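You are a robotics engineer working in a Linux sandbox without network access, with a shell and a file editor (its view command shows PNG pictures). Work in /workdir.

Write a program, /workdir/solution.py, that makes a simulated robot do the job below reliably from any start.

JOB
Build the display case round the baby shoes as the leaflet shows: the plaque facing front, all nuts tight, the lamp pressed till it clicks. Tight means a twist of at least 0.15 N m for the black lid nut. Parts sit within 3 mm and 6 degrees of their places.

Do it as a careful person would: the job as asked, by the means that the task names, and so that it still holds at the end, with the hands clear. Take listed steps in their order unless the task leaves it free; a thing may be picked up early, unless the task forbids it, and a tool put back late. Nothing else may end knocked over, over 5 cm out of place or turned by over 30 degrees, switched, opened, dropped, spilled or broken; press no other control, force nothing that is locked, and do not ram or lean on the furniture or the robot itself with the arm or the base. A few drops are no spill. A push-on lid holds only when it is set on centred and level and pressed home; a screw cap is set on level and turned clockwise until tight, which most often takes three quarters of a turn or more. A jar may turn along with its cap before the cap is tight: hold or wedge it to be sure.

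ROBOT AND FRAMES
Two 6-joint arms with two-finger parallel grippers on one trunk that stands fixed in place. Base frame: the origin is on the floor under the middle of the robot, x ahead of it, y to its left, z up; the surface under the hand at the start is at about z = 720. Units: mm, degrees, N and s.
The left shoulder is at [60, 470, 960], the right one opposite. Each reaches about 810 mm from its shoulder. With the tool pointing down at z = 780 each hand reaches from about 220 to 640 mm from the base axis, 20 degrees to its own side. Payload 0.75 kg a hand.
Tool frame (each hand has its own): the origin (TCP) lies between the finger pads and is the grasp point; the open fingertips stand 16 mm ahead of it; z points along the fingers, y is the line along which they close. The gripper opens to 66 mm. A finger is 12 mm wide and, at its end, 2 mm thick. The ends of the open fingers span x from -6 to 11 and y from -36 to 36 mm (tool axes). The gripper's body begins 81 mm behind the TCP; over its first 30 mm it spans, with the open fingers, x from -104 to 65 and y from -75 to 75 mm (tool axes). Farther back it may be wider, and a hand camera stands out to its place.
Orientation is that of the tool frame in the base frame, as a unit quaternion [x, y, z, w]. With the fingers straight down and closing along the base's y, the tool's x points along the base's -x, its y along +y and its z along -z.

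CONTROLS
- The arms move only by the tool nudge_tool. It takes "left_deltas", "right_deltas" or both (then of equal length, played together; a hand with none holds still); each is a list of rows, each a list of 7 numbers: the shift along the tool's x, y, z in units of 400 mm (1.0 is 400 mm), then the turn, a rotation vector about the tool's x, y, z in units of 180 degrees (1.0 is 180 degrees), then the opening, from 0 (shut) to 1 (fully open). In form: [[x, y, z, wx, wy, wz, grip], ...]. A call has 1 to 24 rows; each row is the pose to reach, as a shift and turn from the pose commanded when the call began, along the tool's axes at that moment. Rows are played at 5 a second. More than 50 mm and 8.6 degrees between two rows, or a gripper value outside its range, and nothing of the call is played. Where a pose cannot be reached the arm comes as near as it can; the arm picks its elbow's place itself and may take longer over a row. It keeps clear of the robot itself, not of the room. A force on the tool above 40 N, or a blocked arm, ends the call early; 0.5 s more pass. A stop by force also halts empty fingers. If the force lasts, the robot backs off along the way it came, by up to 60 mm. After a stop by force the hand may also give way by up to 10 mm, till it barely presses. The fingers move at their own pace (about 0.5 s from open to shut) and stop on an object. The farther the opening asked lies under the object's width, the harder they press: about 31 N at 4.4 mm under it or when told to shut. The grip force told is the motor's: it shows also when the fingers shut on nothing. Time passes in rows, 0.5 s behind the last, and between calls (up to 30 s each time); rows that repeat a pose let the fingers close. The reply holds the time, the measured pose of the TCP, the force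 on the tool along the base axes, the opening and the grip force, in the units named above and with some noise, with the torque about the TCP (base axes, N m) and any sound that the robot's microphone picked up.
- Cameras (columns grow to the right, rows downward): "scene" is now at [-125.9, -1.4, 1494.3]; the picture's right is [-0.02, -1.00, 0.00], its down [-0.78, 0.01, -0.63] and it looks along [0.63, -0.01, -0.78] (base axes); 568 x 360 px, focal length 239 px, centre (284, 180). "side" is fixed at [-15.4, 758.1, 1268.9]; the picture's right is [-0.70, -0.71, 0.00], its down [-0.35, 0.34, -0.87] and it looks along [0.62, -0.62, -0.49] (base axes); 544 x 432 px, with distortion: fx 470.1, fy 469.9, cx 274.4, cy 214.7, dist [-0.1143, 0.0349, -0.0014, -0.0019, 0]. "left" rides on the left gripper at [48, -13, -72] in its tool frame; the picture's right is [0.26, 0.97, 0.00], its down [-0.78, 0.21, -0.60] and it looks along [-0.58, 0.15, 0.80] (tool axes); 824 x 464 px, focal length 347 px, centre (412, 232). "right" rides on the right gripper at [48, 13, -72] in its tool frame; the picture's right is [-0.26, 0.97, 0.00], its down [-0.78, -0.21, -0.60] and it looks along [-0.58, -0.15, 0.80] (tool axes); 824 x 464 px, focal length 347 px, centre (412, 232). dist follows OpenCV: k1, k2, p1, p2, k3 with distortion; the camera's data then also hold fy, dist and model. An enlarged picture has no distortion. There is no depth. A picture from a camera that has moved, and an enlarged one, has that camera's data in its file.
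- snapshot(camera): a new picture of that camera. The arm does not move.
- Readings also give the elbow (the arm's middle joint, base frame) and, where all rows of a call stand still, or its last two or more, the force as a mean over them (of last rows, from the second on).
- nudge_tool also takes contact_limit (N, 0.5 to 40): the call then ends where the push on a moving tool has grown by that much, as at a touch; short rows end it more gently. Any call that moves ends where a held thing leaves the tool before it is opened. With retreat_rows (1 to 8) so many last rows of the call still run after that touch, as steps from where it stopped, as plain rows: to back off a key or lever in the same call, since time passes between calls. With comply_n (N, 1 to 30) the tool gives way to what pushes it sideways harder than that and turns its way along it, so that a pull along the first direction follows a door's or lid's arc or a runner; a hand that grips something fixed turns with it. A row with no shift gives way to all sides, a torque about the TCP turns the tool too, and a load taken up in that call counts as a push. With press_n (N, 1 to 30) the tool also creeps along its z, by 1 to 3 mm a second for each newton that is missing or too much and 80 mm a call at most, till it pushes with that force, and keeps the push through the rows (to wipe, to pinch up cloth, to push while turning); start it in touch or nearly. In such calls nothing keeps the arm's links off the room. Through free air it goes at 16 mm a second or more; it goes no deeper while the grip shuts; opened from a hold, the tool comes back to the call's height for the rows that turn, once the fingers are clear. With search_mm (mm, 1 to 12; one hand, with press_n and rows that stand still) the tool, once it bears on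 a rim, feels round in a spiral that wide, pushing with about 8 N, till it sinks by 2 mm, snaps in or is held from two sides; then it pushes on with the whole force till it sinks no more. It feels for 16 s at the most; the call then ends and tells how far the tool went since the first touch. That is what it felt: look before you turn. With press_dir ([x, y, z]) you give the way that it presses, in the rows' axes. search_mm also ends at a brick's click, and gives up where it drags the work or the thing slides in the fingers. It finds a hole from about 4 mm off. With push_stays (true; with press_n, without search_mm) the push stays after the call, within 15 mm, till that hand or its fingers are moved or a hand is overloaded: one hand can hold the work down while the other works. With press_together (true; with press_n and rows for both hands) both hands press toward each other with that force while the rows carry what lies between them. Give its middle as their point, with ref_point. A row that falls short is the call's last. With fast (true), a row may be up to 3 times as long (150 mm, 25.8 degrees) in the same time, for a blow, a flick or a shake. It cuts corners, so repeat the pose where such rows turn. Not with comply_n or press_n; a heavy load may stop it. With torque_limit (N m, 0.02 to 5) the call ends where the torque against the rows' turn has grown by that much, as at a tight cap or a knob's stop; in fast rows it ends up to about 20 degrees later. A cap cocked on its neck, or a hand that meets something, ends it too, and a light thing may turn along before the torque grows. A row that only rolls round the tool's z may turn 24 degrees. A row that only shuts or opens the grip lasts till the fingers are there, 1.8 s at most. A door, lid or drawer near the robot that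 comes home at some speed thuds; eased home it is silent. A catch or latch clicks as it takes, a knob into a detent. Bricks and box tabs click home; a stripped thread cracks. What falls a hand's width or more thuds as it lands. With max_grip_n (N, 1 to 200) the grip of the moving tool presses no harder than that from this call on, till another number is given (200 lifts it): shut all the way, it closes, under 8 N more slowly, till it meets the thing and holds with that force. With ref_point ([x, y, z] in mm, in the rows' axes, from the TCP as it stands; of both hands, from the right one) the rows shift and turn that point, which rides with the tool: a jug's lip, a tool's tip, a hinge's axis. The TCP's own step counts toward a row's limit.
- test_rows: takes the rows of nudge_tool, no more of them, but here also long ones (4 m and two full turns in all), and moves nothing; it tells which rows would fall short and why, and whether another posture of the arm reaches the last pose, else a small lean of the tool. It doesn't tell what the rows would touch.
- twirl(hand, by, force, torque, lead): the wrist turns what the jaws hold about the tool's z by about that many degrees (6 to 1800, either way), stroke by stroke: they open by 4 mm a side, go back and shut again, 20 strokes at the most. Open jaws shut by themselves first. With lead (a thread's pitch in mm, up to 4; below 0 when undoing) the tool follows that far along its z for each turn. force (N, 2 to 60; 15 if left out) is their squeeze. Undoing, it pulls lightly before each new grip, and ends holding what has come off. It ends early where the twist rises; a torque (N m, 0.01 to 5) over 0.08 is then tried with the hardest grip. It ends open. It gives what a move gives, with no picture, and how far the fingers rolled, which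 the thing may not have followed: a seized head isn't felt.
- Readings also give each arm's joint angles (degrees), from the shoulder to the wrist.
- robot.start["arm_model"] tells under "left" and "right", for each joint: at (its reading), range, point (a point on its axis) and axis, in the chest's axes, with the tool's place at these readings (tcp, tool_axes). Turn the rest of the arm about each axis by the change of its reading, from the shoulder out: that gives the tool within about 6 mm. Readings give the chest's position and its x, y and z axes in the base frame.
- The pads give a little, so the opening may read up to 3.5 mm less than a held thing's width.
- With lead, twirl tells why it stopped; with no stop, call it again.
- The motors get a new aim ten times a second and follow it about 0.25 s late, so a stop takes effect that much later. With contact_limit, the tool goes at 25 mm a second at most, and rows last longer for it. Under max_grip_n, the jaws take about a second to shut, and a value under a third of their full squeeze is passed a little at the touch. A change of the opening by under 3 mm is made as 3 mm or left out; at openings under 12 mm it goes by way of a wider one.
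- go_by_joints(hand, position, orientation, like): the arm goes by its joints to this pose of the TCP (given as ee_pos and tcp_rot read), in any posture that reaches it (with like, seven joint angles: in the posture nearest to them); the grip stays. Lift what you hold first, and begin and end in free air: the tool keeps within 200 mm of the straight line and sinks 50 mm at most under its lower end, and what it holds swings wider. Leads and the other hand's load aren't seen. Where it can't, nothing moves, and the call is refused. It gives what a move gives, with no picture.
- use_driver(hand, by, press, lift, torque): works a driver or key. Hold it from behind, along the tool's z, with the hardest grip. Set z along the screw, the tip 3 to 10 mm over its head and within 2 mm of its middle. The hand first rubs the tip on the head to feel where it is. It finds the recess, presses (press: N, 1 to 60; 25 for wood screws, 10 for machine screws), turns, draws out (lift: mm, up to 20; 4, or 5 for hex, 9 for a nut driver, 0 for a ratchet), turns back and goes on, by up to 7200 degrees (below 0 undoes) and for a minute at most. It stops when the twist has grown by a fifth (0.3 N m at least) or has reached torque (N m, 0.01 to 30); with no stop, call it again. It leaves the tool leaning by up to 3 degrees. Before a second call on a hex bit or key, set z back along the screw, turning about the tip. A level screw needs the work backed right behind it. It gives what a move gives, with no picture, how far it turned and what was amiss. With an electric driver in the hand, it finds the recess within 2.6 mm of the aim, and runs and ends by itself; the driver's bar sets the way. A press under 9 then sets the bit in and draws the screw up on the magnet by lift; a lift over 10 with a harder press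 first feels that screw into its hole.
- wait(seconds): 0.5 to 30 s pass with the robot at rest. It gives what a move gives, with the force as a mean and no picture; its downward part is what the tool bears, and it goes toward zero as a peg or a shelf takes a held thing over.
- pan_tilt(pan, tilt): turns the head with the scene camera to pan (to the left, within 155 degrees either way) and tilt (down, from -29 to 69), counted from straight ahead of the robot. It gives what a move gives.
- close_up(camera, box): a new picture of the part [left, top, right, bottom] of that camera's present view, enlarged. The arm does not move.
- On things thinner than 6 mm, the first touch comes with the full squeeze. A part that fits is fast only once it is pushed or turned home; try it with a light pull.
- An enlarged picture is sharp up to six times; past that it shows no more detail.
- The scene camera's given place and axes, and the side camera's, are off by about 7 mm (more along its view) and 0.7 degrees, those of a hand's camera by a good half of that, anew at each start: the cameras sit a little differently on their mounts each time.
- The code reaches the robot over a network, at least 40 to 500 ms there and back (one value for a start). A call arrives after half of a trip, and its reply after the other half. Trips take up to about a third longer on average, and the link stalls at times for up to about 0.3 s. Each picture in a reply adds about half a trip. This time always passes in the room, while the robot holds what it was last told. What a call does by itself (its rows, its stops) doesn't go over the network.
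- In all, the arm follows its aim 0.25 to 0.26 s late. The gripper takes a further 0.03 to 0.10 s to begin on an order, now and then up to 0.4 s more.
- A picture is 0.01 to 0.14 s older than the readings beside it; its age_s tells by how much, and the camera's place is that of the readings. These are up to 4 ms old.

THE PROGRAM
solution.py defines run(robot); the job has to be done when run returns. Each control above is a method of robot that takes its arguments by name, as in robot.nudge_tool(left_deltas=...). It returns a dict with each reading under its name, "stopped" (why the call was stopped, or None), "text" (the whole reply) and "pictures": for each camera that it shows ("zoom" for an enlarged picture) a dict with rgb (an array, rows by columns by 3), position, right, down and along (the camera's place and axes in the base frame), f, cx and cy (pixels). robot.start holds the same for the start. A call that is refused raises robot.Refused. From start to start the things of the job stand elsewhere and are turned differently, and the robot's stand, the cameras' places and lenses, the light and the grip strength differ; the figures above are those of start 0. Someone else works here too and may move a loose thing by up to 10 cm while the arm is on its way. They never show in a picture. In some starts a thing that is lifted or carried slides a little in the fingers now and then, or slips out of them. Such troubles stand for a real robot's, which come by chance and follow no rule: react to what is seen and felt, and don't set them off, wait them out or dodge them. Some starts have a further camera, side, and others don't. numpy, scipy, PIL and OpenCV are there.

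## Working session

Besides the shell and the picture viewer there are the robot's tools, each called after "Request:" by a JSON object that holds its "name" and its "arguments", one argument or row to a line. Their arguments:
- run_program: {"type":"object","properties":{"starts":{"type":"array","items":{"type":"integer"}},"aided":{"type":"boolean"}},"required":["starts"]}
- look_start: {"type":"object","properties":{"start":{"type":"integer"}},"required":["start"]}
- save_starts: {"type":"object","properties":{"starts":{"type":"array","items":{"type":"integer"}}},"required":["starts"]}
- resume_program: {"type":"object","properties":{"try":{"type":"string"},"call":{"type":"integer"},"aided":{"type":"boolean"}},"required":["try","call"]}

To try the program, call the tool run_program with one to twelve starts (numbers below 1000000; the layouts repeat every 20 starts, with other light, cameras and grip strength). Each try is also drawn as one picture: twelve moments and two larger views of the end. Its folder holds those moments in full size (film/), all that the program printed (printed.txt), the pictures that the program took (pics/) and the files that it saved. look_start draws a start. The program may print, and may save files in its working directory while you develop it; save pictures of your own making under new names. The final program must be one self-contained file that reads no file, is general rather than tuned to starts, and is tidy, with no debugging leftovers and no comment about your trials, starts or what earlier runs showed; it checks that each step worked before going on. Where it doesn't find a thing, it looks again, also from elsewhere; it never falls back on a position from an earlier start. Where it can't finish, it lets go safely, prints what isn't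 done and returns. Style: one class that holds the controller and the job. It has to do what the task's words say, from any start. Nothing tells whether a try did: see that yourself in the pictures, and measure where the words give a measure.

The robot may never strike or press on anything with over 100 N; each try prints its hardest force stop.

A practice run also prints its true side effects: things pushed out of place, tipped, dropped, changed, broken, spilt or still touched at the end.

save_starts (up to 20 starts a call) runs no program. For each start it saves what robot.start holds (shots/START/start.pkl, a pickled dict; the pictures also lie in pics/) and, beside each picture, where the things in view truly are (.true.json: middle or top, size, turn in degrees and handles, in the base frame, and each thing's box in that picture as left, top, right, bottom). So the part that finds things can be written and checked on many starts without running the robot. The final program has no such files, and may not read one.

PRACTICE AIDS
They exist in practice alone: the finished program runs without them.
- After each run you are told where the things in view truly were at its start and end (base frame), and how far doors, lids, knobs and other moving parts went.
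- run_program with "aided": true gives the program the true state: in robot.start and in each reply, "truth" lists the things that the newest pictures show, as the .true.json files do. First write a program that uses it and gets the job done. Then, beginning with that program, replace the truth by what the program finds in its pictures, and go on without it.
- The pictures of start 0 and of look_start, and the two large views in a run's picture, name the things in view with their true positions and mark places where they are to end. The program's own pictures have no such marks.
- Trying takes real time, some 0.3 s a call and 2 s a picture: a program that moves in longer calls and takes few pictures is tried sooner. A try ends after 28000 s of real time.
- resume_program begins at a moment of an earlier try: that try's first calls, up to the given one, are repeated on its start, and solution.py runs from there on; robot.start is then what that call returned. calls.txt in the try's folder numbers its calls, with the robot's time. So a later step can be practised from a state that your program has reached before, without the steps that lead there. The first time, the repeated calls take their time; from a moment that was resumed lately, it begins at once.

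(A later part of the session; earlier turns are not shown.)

```bash
cd /workdir && cat > dev/hops.py <<'E'
import sys,re,glob
for d in sorted(glob.glob(f'runs/{sys.argv[1]}_start*')):
    out=[];cur=None
    for l in open(d+'/log.txt'):
        if ' PLAN ' in l:
            m=re.search(r'PLAN (.*?) \[.*?\] (\w+) tilt (\S+).*cost (\S+) *(\w*)',l); cur=[f'{m[1][:7]}:{m[2][0]}{int(float(m[3]))}{m[5][:1]}',[]]; out.append(cur)
        elif ' hop ' in l:
            k=int(re.search(r'hop (\d+)',l)[1])
            if k==0: cur[1].append(1)
            else: cur[1][-1]=k+1
        elif 'FAIL' in l or 'SETBACK' in l: out.append(['!'+l.split(']',1)[1].strip()[:60],[]])
    print(d[-3:],' '.join(a+('('+','.join(map(str,b))+')' if b else '') for a,b in out))
E
python3 dev/hops.py 014; grep -v " see " runs/014_start154/log.txt | sed -n '/PLAN green/,$p' | cut -c1-190
```

```text
145 shoe:r-20(1) shoe:r5(1) plaque:r-15(1) cube:r-5(1) post:r-15(1,1) post:l-20(1,1) post:r-30(1,1) post:l-30(1,1) green p:r-15(1,2) short p:r-40p(1,1) short p:r0(1,1) long pa:r0(1,2) lid:l-10(1)
150 shoe:r-25(1) shoe:r15(3) plaque:r5(3) cube:r10(1) post:r-30(1,1) post:l-5(1,1) post:l-20(1,1) post:l-30(1,1) green p:r-30(1,1) short p:r-30p(1,1) short p:r0(1,1) long pa:r-10(7,6) lid:l0(1)
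154 shoe:r0(2) shoe:r0(2) plaque:r-15(2) cube:r5(1) post:r0(1,1) post:r-20(1,1) post:r-20(1,1) post:r-35(1,1) green p:r0(1,2) short p:r-10(1,1) short p:r0(1,1) long pa:r0(1,2) lid:l-25(14)
158 shoe:r-35(4) shoe:r-20(1) plaque:r0(1) cube:r15(3) post:r-40(1,1) post:l-25(1,1) post:l-30(1,1) post:l-45(1,1) green p:l-20 !FAIL the green panel is not where it was short p:r-40p(1,1) short p:r0(1,2) long pa:r-15(1,1) lid:l5(1)
[293 t378] PLAN green panel [70.  0.  0.] right tilt 0.0 hold [ 0.  0. 57.] cost 0.26  
[301 t391]   close miss [-0.1 -0.   0.5 -0.   0.  -0.2] gap 3.0 force 33.0 True
[314 t404]   hop 0 aim [0. 0.] landed [-0.5  3.3 -2.5] F [-7.0, -6.1, 0.7]
[319 t409]   hop 0 aim [0. 0.] landed [0.6 5.1 5.2] F [-7.6, -8.2, -0.7]
[324 t414]   hop 1 aim [0. 0.] landed [ 0.8 -5.3  2.2] F [-3.5, -4.8, 1.6]
[325 t416]   lower 60.75 [ 0.3 -3.1 59.5 -0.6  0.2 -0. ] F [-7.3, -8.5, -0.4]
[326 t418]   lower 48.1 [ 0.5 -3.  50.1 -0.5  0.2 -0.1] F [-0.7, -2.8, 3.7]
[327 t419]   lower 35.45 [ 0.9 -3.1 37.1 -0.5  0.1 -0.1] F [-0.8, -2.7, 3.4]
[328 t421]   lower 22.8 [ 0.5 -3.4 23.4 -0.6  0.2 -0.1] F [-3.6, -3.8, 1.0]
[329 t422]   lower 10.15 [ 0.4 -3.4 11.6 -0.7  0.3 -0.1] F [0.3, -1.4, 2.4]
[330 t424]   lower -2.5 [ 0.6 -3.3 -0.7 -0.5  0.2 -0.1] F [-2.6, -4.1, 4.5]
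[332 t424] seated [ 1.6 -5.1 -0.9 -0.9  0.4 -0.3]
[338 t431] released [ 0.7 -4.3 -1.3 -0.4  0.2 -0.7]
[338 t431] PLAN short pane [  0. 105.   0.] right tilt -10.0 hold [ 0.  0. 58.] cost 0.64  
[346 t446]   close miss [-0.8  0.4 -0.7  0.3  0.1  0.3] gap 2.9 force 32.9 True
[361 t467]   hop 0 aim [-0. -0.] landed [ 2.1 -0.8  0.4] F [1.0, 2.1, 1.5]
[366 t471]   hop 0 aim [ 0. -0.] landed [-0.9  0.2 -1.6] F [-5.1, -8.5, -1.4]
[367 t474]   lower 56.99 [-1.   1.7 65.3  0.1 -0.4  0.1] F [-1.4, 0.8, 9.3]
[369 t474] seated [-1.7  1.2 65.2 -0.5 -0.7 -0. ]
[375 t480] released [-2.4  2.4 62.9  2.  -0.6  0.7]
[375 t480] PLAN short pane [   0. -105.    0.] right tilt 0.0 hold [ 0.  0. 57.] cost 0.19  
[382 t492]   close miss [-0.3 -0.1 -0.1  0.3 -0.3 -0.1] gap 2.9 force 33.4 True
[395 t506]   hop 0 aim [0. 0.] landed [-0.3 -0.1  0.5] F [0.5, 0.0, 1.6]
[400 t510]   hop 0 aim [0. 0.] landed [0.2 0.3 0.4] F [5.3, 3.8, -1.1]
[401 t513]   lower 58.59 [ 0.3 -0.8 58.9 -0.1  0.1 -0.1] F [1.0, 0.4, 1.6]
[402 t515]   lower 46.37 [ 0.4 -0.6 46.1 -0.1  0.1 -0.1] F [-0.1, 1.5, 2.1]
[403 t516]   lower 34.16 [ 0.6 -0.4 34.1 -0.1  0.1 -0. ] F [-0.3, 0.1, 1.7]
[404 t518]   lower 21.94 [ 0.4 -0.7 21.9 -0.1  0.1 -0. ] F [0.5, 0.6, 1.9]
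[405 t519]   lower 9.72 [ 0.3 -0.4  9.5 -0.1  0.1 -0. ] F [0.5, 0.9, 1.7]
[406 t521]   lower -2.5 [ 0.7 -0.3 -1.7 -0.1 -0.  -0. ] F [1.5, 0.4, 6.3]
[408 t521] seated [ 1.2 -0.2 -2.  -0.1 -0.2  0.1]
[414 t527] released [ 1.2 -0.1 -1.5  0.  -0.5  0.1]
[414 t527] PLAN long pane [-70.   0.   0.] right tilt 0.0 hold [ 0.  0. 57.] cost 0.19  
[421 t538]   close miss [ 0.3  0.5 -0.4  0.1 -0.  -0.2] gap 3.1 force 33.1 True
[434 t552]   hop 0 aim [0. 0.] landed [-4.6 -2.7 -0.8] F [-0.8, -0.2, 2.1]
[439 t556]   hop 0 aim [ 0. -0.] landed [6.6 0.3 5.6] F [1.4, 0.9, 1.1]
[444 t561]   hop 1 aim [ 0. -0.] landed [-1.3  8.7 -2.4] F [3.8, 5.4, -2.3]
[445 t564]   lower 52.21 [ 2.4  7.9 57.3  1.3 -1.   0.2] F [1.3, 5.1, 3.8]
[447 t564] seated [ 7.  10.4 65.5 12.6 -3.3  1.1]
[453 t571] released [-0.3  9.6 62.3 13.2 -1.  -0.7]
[453 t571] PLAN lid [ 0.   0.  76.5] left tilt -25.0 hold [ 0.   0.  14.8] cost 2.45  
[471 t612]   close miss [-1.1  0.1  0.5  0.1 -0.1 -0.4] gap 45.3 force 33.1 True
[482 t627]   hop 0 aim [0. 0.] landed [  1.3  -9.5  35.8  -2.3  -9.9  23.4   1.3 -11.9  35.7  -2.3 -12.3  23.3] F [-3.8, 3.8, 27.0]
[485 t630]   hop 1 aim [0. 0.] landed [  1.2 -10.   33.8  -2.2 -10.3  22.8   1.2 -12.2  34.1  -2.2 -12.6  23.1] F [-2.6, 0.9, 32.9]
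[488 t634]   hop 2 aim [0. 0.] landed [  1.4  -9.9  33.5  -2.3 -10.2  22.4   1.4 -12.4  33.9  -2.3 -12.7  22.8] F [0.1, -3.6, 35.4]
[491 t638]    CALL nudge_tool {} stopped stopped in row 4 (left hand): the force on the tool passed its limit at 40 N (the readings are from after the stop); the commanded pose is now the me
[493 t638]   hop 3 aim [0. 0.] landed [ -1.7 -14.5  24.6  -2.  -14.5  27.4  -1.7 -14.6  24.2  -2.  -14.6  26.9] F [-2.3, 5.0, 2.3]
[496 t642]   hop 4 aim [0. 0.] landed [  3.6  -7.7  31.3  -0.4  -8.1  18.8   3.6 -10.3  32.8  -0.3 -10.7  20.3] F [-2.9, 9.0, 21.7]
[499 t646]   hop 5 aim [0. 0.] landed [  3.4  -7.7  30.8  -1.3  -8.1  18.5   3.5 -10.7  32.7  -1.3 -11.1  20.4] F [-4.5, 9.4, 20.5]
[502 t650]   hop 6 aim [0. 0.] landed [  3.2  -7.9  30.5  -1.3  -8.3  18.2   3.2 -10.8  32.8  -1.3 -11.2  20.5] F [-3.9, 9.4, 20.6]
[507 t653]   hop 7 aim [0. 0.] landed [ -6.9 -13.5  23.2   1.2 -13.7  22.5  -6.8  -8.1  26.5   1.4  -8.2  25.8] F [-3.4, 10.0, 20.7]
[510 t658]   hop 8 aim [0. 0.] landed [ -0.3  -8.7  29.2  -3.8  -9.1  16.7  -0.3 -10.9  31.7  -3.8 -11.3  19.2] F [-7.4, 14.6, 18.7]
[513 t662]   hop 9 aim [0. 0.] landed [ -1.1  -9.1  28.3  -4.9  -9.5  15.9  -1.  -11.5  31.4  -4.9 -11.9  19. ] F [-8.5, 13.4, 20.8]
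[516 t665]   hop 10 aim [0. 0.] landed [ -1.7  -9.5  27.9  -5.3  -9.9  15.4  -1.6 -11.7  31.3  -5.2 -12.1  18.8] F [-5.4, 9.6, 19.0]
[519 t669]    CALL nudge_tool {} stopped stopped in row 4 (left hand): the force on the tool passed its limit at 40 N (the readings are from after the stop); the commanded pose is now the me
[521 t669]   hop 11 aim [0. 0.] landed [ -0.1  -0.5  -3.6 -11.7  -1.    4.    0.4  -8.6   4.5 -11.3  -9.   12.1] F [0.7, -0.1, 0.7]
[524 t674]   hop 12 aim [0. 0.] landed [-1.9 -1.7  4.5 -3.3 -1.8  0.8 -1.9 -2.6  6.4 -3.3 -2.7  2.7] F [-5.4, 8.6, 10.5]
[527 t678]   hop 13 aim [0. 0.] landed [  0.5   2.4 -11.5  -2.1   2.3 -11.2   0.5   0.6  -9.3  -2.1   0.6  -9. ] F [-1.5, 4.6, 4.1]
[528 t679]   lower -2.5 [ 1.3 -1.5 -0.8 -0.8  0.9  0.4] F [-14.8, 25.2, 13.1]
[530 t679] seated [ 1.  -1.3 -1.  -0.3  0.3 -0. ]
[536 t685] released [-0.1 -0.3 -1.1 -0.3  0.2  0.1]
[539 t694] END cpu 32.94
```

```bash
cd /workdir && sed -n '/PLAN green/,/seated/p' runs/014_start154/log.txt | grep -v lower | cut -c1-150 | sed 's/      see//' | head -64; python3 dev/sheet.py /tmp/a.jpg runs/014_start154 305 308 313 318 -c 2 -s 1.4
```

```text
[293 t378] PLAN green panel [70.  0.  0.] right tilt 0.0 hold [ 0.  0. 57.] cost 0.26  
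[295 t383] right base ok m0.53 n29 [-0.1  0.2  0.1 -0.   0.1 -0.1] sd [0.3 1.  0.7 0.2 0.2 0.1]
[295 t383] right green panel ok m0.59 n92 [ 0.8  0.1 -0.6  0.8 -0.1  0.3] sd [0.8 0.3 0.8 0.2 0.3 0.1]
[297 t385] right base NO m0.00 n0 [0. 0. 0. 0. 0. 0.] sd [4.1 4.1 0.9 0.2 0.2 2. ]
[297 t385] right green panel ok m0.49 n122 [ 0.9  0.8 -2.6  0.6 -0.2  0.1] sd [0.8 0.2 0.7 0.2 0.3 0.1]
[301 t391]   close miss [-0.1 -0.   0.5 -0.   0.  -0.2] gap 3.0 force 33.0 True
[303 t393] right base ok m0.58 n37 [-0.6  0.7 -0.1  0.2 -0.1  0. ] sd [0.6 0.6 0.5 0.2 0.2 0.2]
[303 t393] right green panel ok m0.81 n50 [ 3.2 -0.6 -2.1  0.7 -3.   0.1] sd [1.6 0.1 0.8 0.1 1.3 0.3]
[305 t397] scene base ok m0.72 n142 [ 0.8 -0.2 -0.8  0.  -0.   0.1] sd [0.3 0.1 0.5 0.1 0.1 0.1]
[305 t397] scene post ok m0.89 n106 [ 1.7 -0.7 -2.1 -0.   0.1 -0. ] sd [2.1 0.7 2.4 0.2 0.4 0.3]
[305 t397] scene post ok m0.90 n90 [ 1.4 -0.1 -1.7 -0.1  0.   0.1] sd [2.2 0.2 2.5 0.2 0.4 0.4]
[305 t397] scene green panel ok m0.85 n65 [-4.  -1.1  3.4 -0.9  3.  -0.6] sd [0.3 0.7 0.8 0.2 0.3 0.3]
[306 t397] right base ok m0.59 n47 [ 3.4 -2.4  1.4 -0.   0.2 -0.1] sd [0.2 0.6 0.4 0.2 0.1 0.2]
[306 t397] right post NO m0.00 n0 [0. 0. 0. 0. 0. 0.] sd [4.1 4.1 1.7 2.  2.1 6. ]
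[306 t397] right post NO m0.00 n0 [0. 0. 0. 0. 0. 0.] sd [4.1 4.1 1.7 2.  2.  6. ]
[306 t397] right green panel ok m0.57 n53 [ 0.2 -0.1 -1.2  0.2 -0.2  0.3] sd [0.7 0.1 0.5 0.1 0.4 0.1]
[308 t400] scene base ok m0.71 n86 [-4.3  2.4 -0.   0.  -0.1  0.2] sd [0.5 0.1 0.8 0.1 0.1 0.1]
[308 t400] scene post ok m0.89 n102 [ 2.6 -1.1 -3.4 -0.   0.  -0. ] sd [2.2 0.7 2.4 0.2 0.4 0.3]
[308 t400] scene post ok m0.89 n90 [ 1.7 -0.2 -2.1 -0.2 -0.1  0. ] sd [2.2 0.2 2.5 0.1 0.4 0.3]
[308 t400] scene green panel ok m0.83 n68 [-0.6  1.   2.  -0.2  0.2 -0.1] sd [0.2 0.7 0.8 0.1 0.2 0.2]
[309 t400] right base ok m0.54 n51 [ 3.1  6.4 -0.4  0.  -0.1 -0.4] sd [0.2 0.6 0.3 0.2 0.1 0.2]
[309 t400] right post NO m0.00 n0 [0. 0. 0. 0. 0. 0.] sd [4.1 4.1 1.6 2.  2.  6. ]
[309 t400] right post NO m0.00 n0 [0. 0. 0. 0. 0. 0.] sd [4.  4.2 1.6 2.  2.  6. ]
[309 t400] right green panel ok m0.52 n53 [ 0.1 -0.1 -0.8  0.2 -0.   0.2] sd [0.7 0.1 0.5 0.1 0.3 0.1]
[313 t404] scene base ok m0.70 n93 [-2.9 -6.1 -0.4  0.  -0.1  0.5] sd [0.4 0.2 0.7 0.1 0.1 0.1]
[313 t404] scene base ok m0.74 n151 [ 0.4 -0.  -0.8  0.   0.  -0. ] sd [0.3 0.1 0.5 0.1 0.1 0.1]
[313 t404] scene green panel ok m0.84 n75 [ 2.1  0.6  1.6 -0.2 -2.5 -0.3] sd [0.2 0.7 0.7 0.1 0.2 0.2]
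[314 t404] right base ok m0.55 n49 [ 3.4  4.1 -0.1  0.1 -0.1 -0.4] sd [0.2 0.8 0.3 0.2 0.1 0.2]
[314 t404] right base ok m0.59 n45 [-0.1  0.7 -0.1  0.1 -0.1  0. ] sd [0.2 0.5 0.3 0.2 0.1 0.2]
[314 t404] right green panel ok m0.46 n52 [ 0.1 -0.  -0.7  0.1 -0.1  0.2] sd [0.6 0.1 0.5 0.1 0.3 0.1]
[314 t404]   hop 0 aim [0. 0.] landed [-0.5  3.3 -2.5] F [-7.0, -6.1, 0.7]
[318 t409] scene base ok m0.68 n154 [-2.7 -4.5 -0.9 -0.  -0.   0.3] sd [0.3 0.1 0.5 0.1 0.1 0.1]
[318 t409] scene base ok m0.74 n156 [ 0.2 -0.2 -0.8  0.  -0.   0.1] sd [0.3 0.1 0.5 0.1 0.1 0.1]
[318 t409] scene green panel ok m0.84 n71 [ 0.2  0.4  1.7 -0.4 -0.2 -0.1] sd [0.2 0.7 0.7 0.1 0.2 0.2]
[319 t409] right base ok m0.52 n49 [ 0.7 -0.2  0.8  0.  -0.  -0. ] sd [0.1 0.4 0.3 0.2 0.1 0.1]
[319 t409] right base ok m0.54 n48 [ 0.3 -0.2  0.7  0.  -0.  -0. ] sd [0.1 0.3 0.3 0.2 0.1 0.1]
[319 t409] right green panel ok m0.50 n51 [ 0.1  0.2 -0.6  0.3 -0.   0.1] sd [0.4 0.1 0.4 0.1 0.3 0.1]
[319 t409]   hop 0 aim [0. 0.] landed [0.6 5.1 5.2] F [-7.6, -8.2, -0.7]
[323 t414] scene base ok m0.73 n156 [ 0.3 -0.1 -0.8 -0.  -0.   0.1] sd [0.3 0.1 0.5 0.1 0.1 0.1]
[323 t414] scene base ok m0.73 n156 [ 0.5 -0.1 -0.8 -0.   0.   0. ] sd [0.3 0.1 0.5 0.1 0.1 0.1]
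[323 t414] scene green panel ok m0.86 n65 [-0.8  0.   1.1 -0.2  0.4 -0.1] sd [0.2 0.7 0.8 0.1 0.2 0.2]
[324 t414] right base ok m0.59 n46 [ 0.7  4.7  0.4  0.   0.  -0.5] sd [0.2 0.7 0.3 0.2 0.1 0.2]
[324 t414] right base ok m0.58 n49 [-0.   0.2  0.1  0.  -0.1  0.1] sd [0.1 0.3 0.3 0.2 0.1 0.2]
[324 t414] right green panel ok m0.52 n52 [ 0.1  0.3 -0.6  0.3 -0.   0.2] sd [0.5 0.1 0.4 0.1 0.3 0.1]
[324 t414]   hop 1 aim [0. 0.] landed [ 0.8 -5.3  2.2] F [-3.5, -4.8, 1.6]
[331 t424] scene base ok m0.46 n160 [-0.3  1.8 -0.9 -0.  -0.1  0.4] sd [0.4 0.1 0.7 0.1 0.1 0.1]
[331 t424] scene green panel ok m0.67 n47 [0.8 0.9 0.9 0.2 0.4 0.1] sd [0.3 1.1 1.3 0.2 0.3 0.3]
[332 t424] right base ok m0.46 n35 [-0.5  0.3  0.4 -0.  -0.  -0.1] sd [0.2 0.3 0.3 0.2 0.1 0.2]
[332 t424] right green panel NO m0.56 n36 [-0.9  0.4 -2.9  0.5  0.9  0.5] sd [3.9 1.  1.3 0.9 2.5 0.6]
[332 t424] seated [ 1.6 -5.1 -0.9 -0.9  0.4 -0.3]
```

View /tmp/a.jpg

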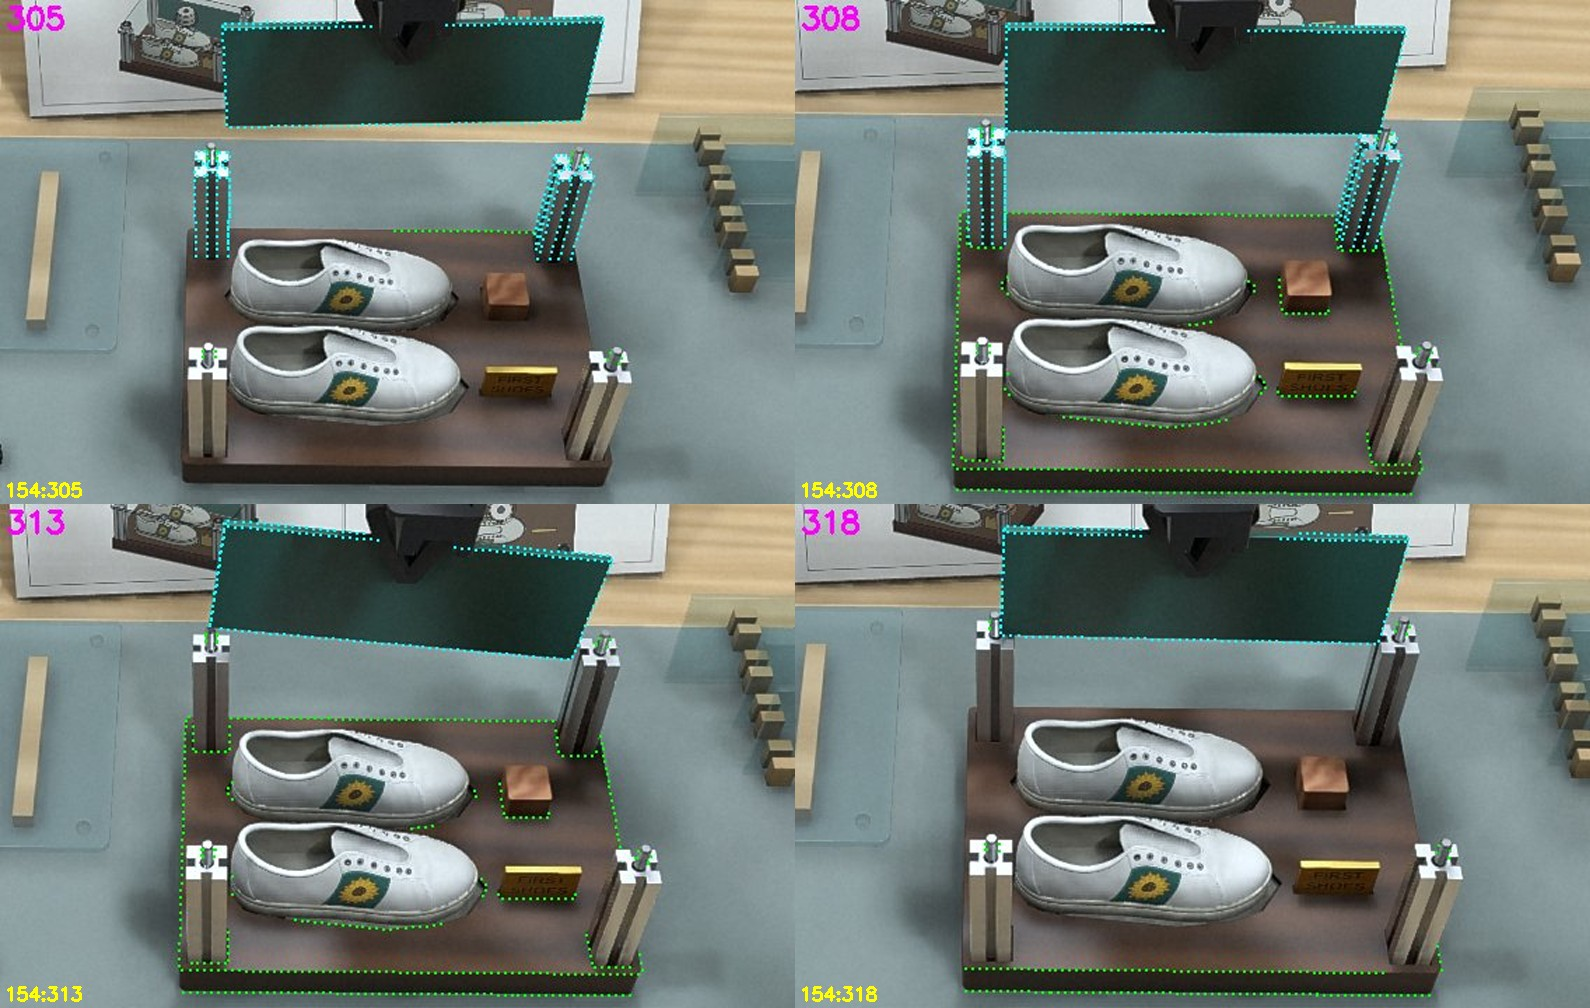

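```bash
cd /workdir && python3 dev/sheet.py /tmp/a.jpg runs/014_start154 306 309 297 303 runs/014_start158 $(grep -B3 "FAIL" runs/014_start158/log.txt | grep -o "^\[[0-9]*" | tr -d '[' | sort -u | tail -1) runs/014_start154 354 -c 2; grep -B6 FAIL runs/014_start158/log.txt | cut -c1-150
```

```text
[322 t512]      see left base ok m0.73 n96 [ 0.  -0.4  0.3 -0.1 -0.1 -0. ] sd [0.1 0.1 0.2 0.1 0.1 0.1]
[322 t512]      see left post ok m0.87 n114 [-0.1 -0.4  0.1 -0.2 -0.  -0.1] sd [0.2 0.5 0.4 0.4 0.1 0.3]
[322 t512] released [ 0.4 -0.2 -2.2 -0.1 -0.  -0.3]
[322 t512] PLAN green panel [70.  0.  0.] left tilt -20.0 hold [ 0.   0.  58.9] cost 1.19  
[326 t528]      see left base ok m0.71 n36 [ 1.4  0.9 -0.9  0.2 -0.2  0. ] sd [0.4 0.2 0.5 0.2 0.2 0.1]
[326 t528]      see left green panel NO m0.13 n85 [-0.2 -0.5 -0.1 -0.8  0.  -0.3] sd [1.5 0.2 1.3 0.2 1.9 0.2]
[326 t528] FAIL the green panel is not where it was
```

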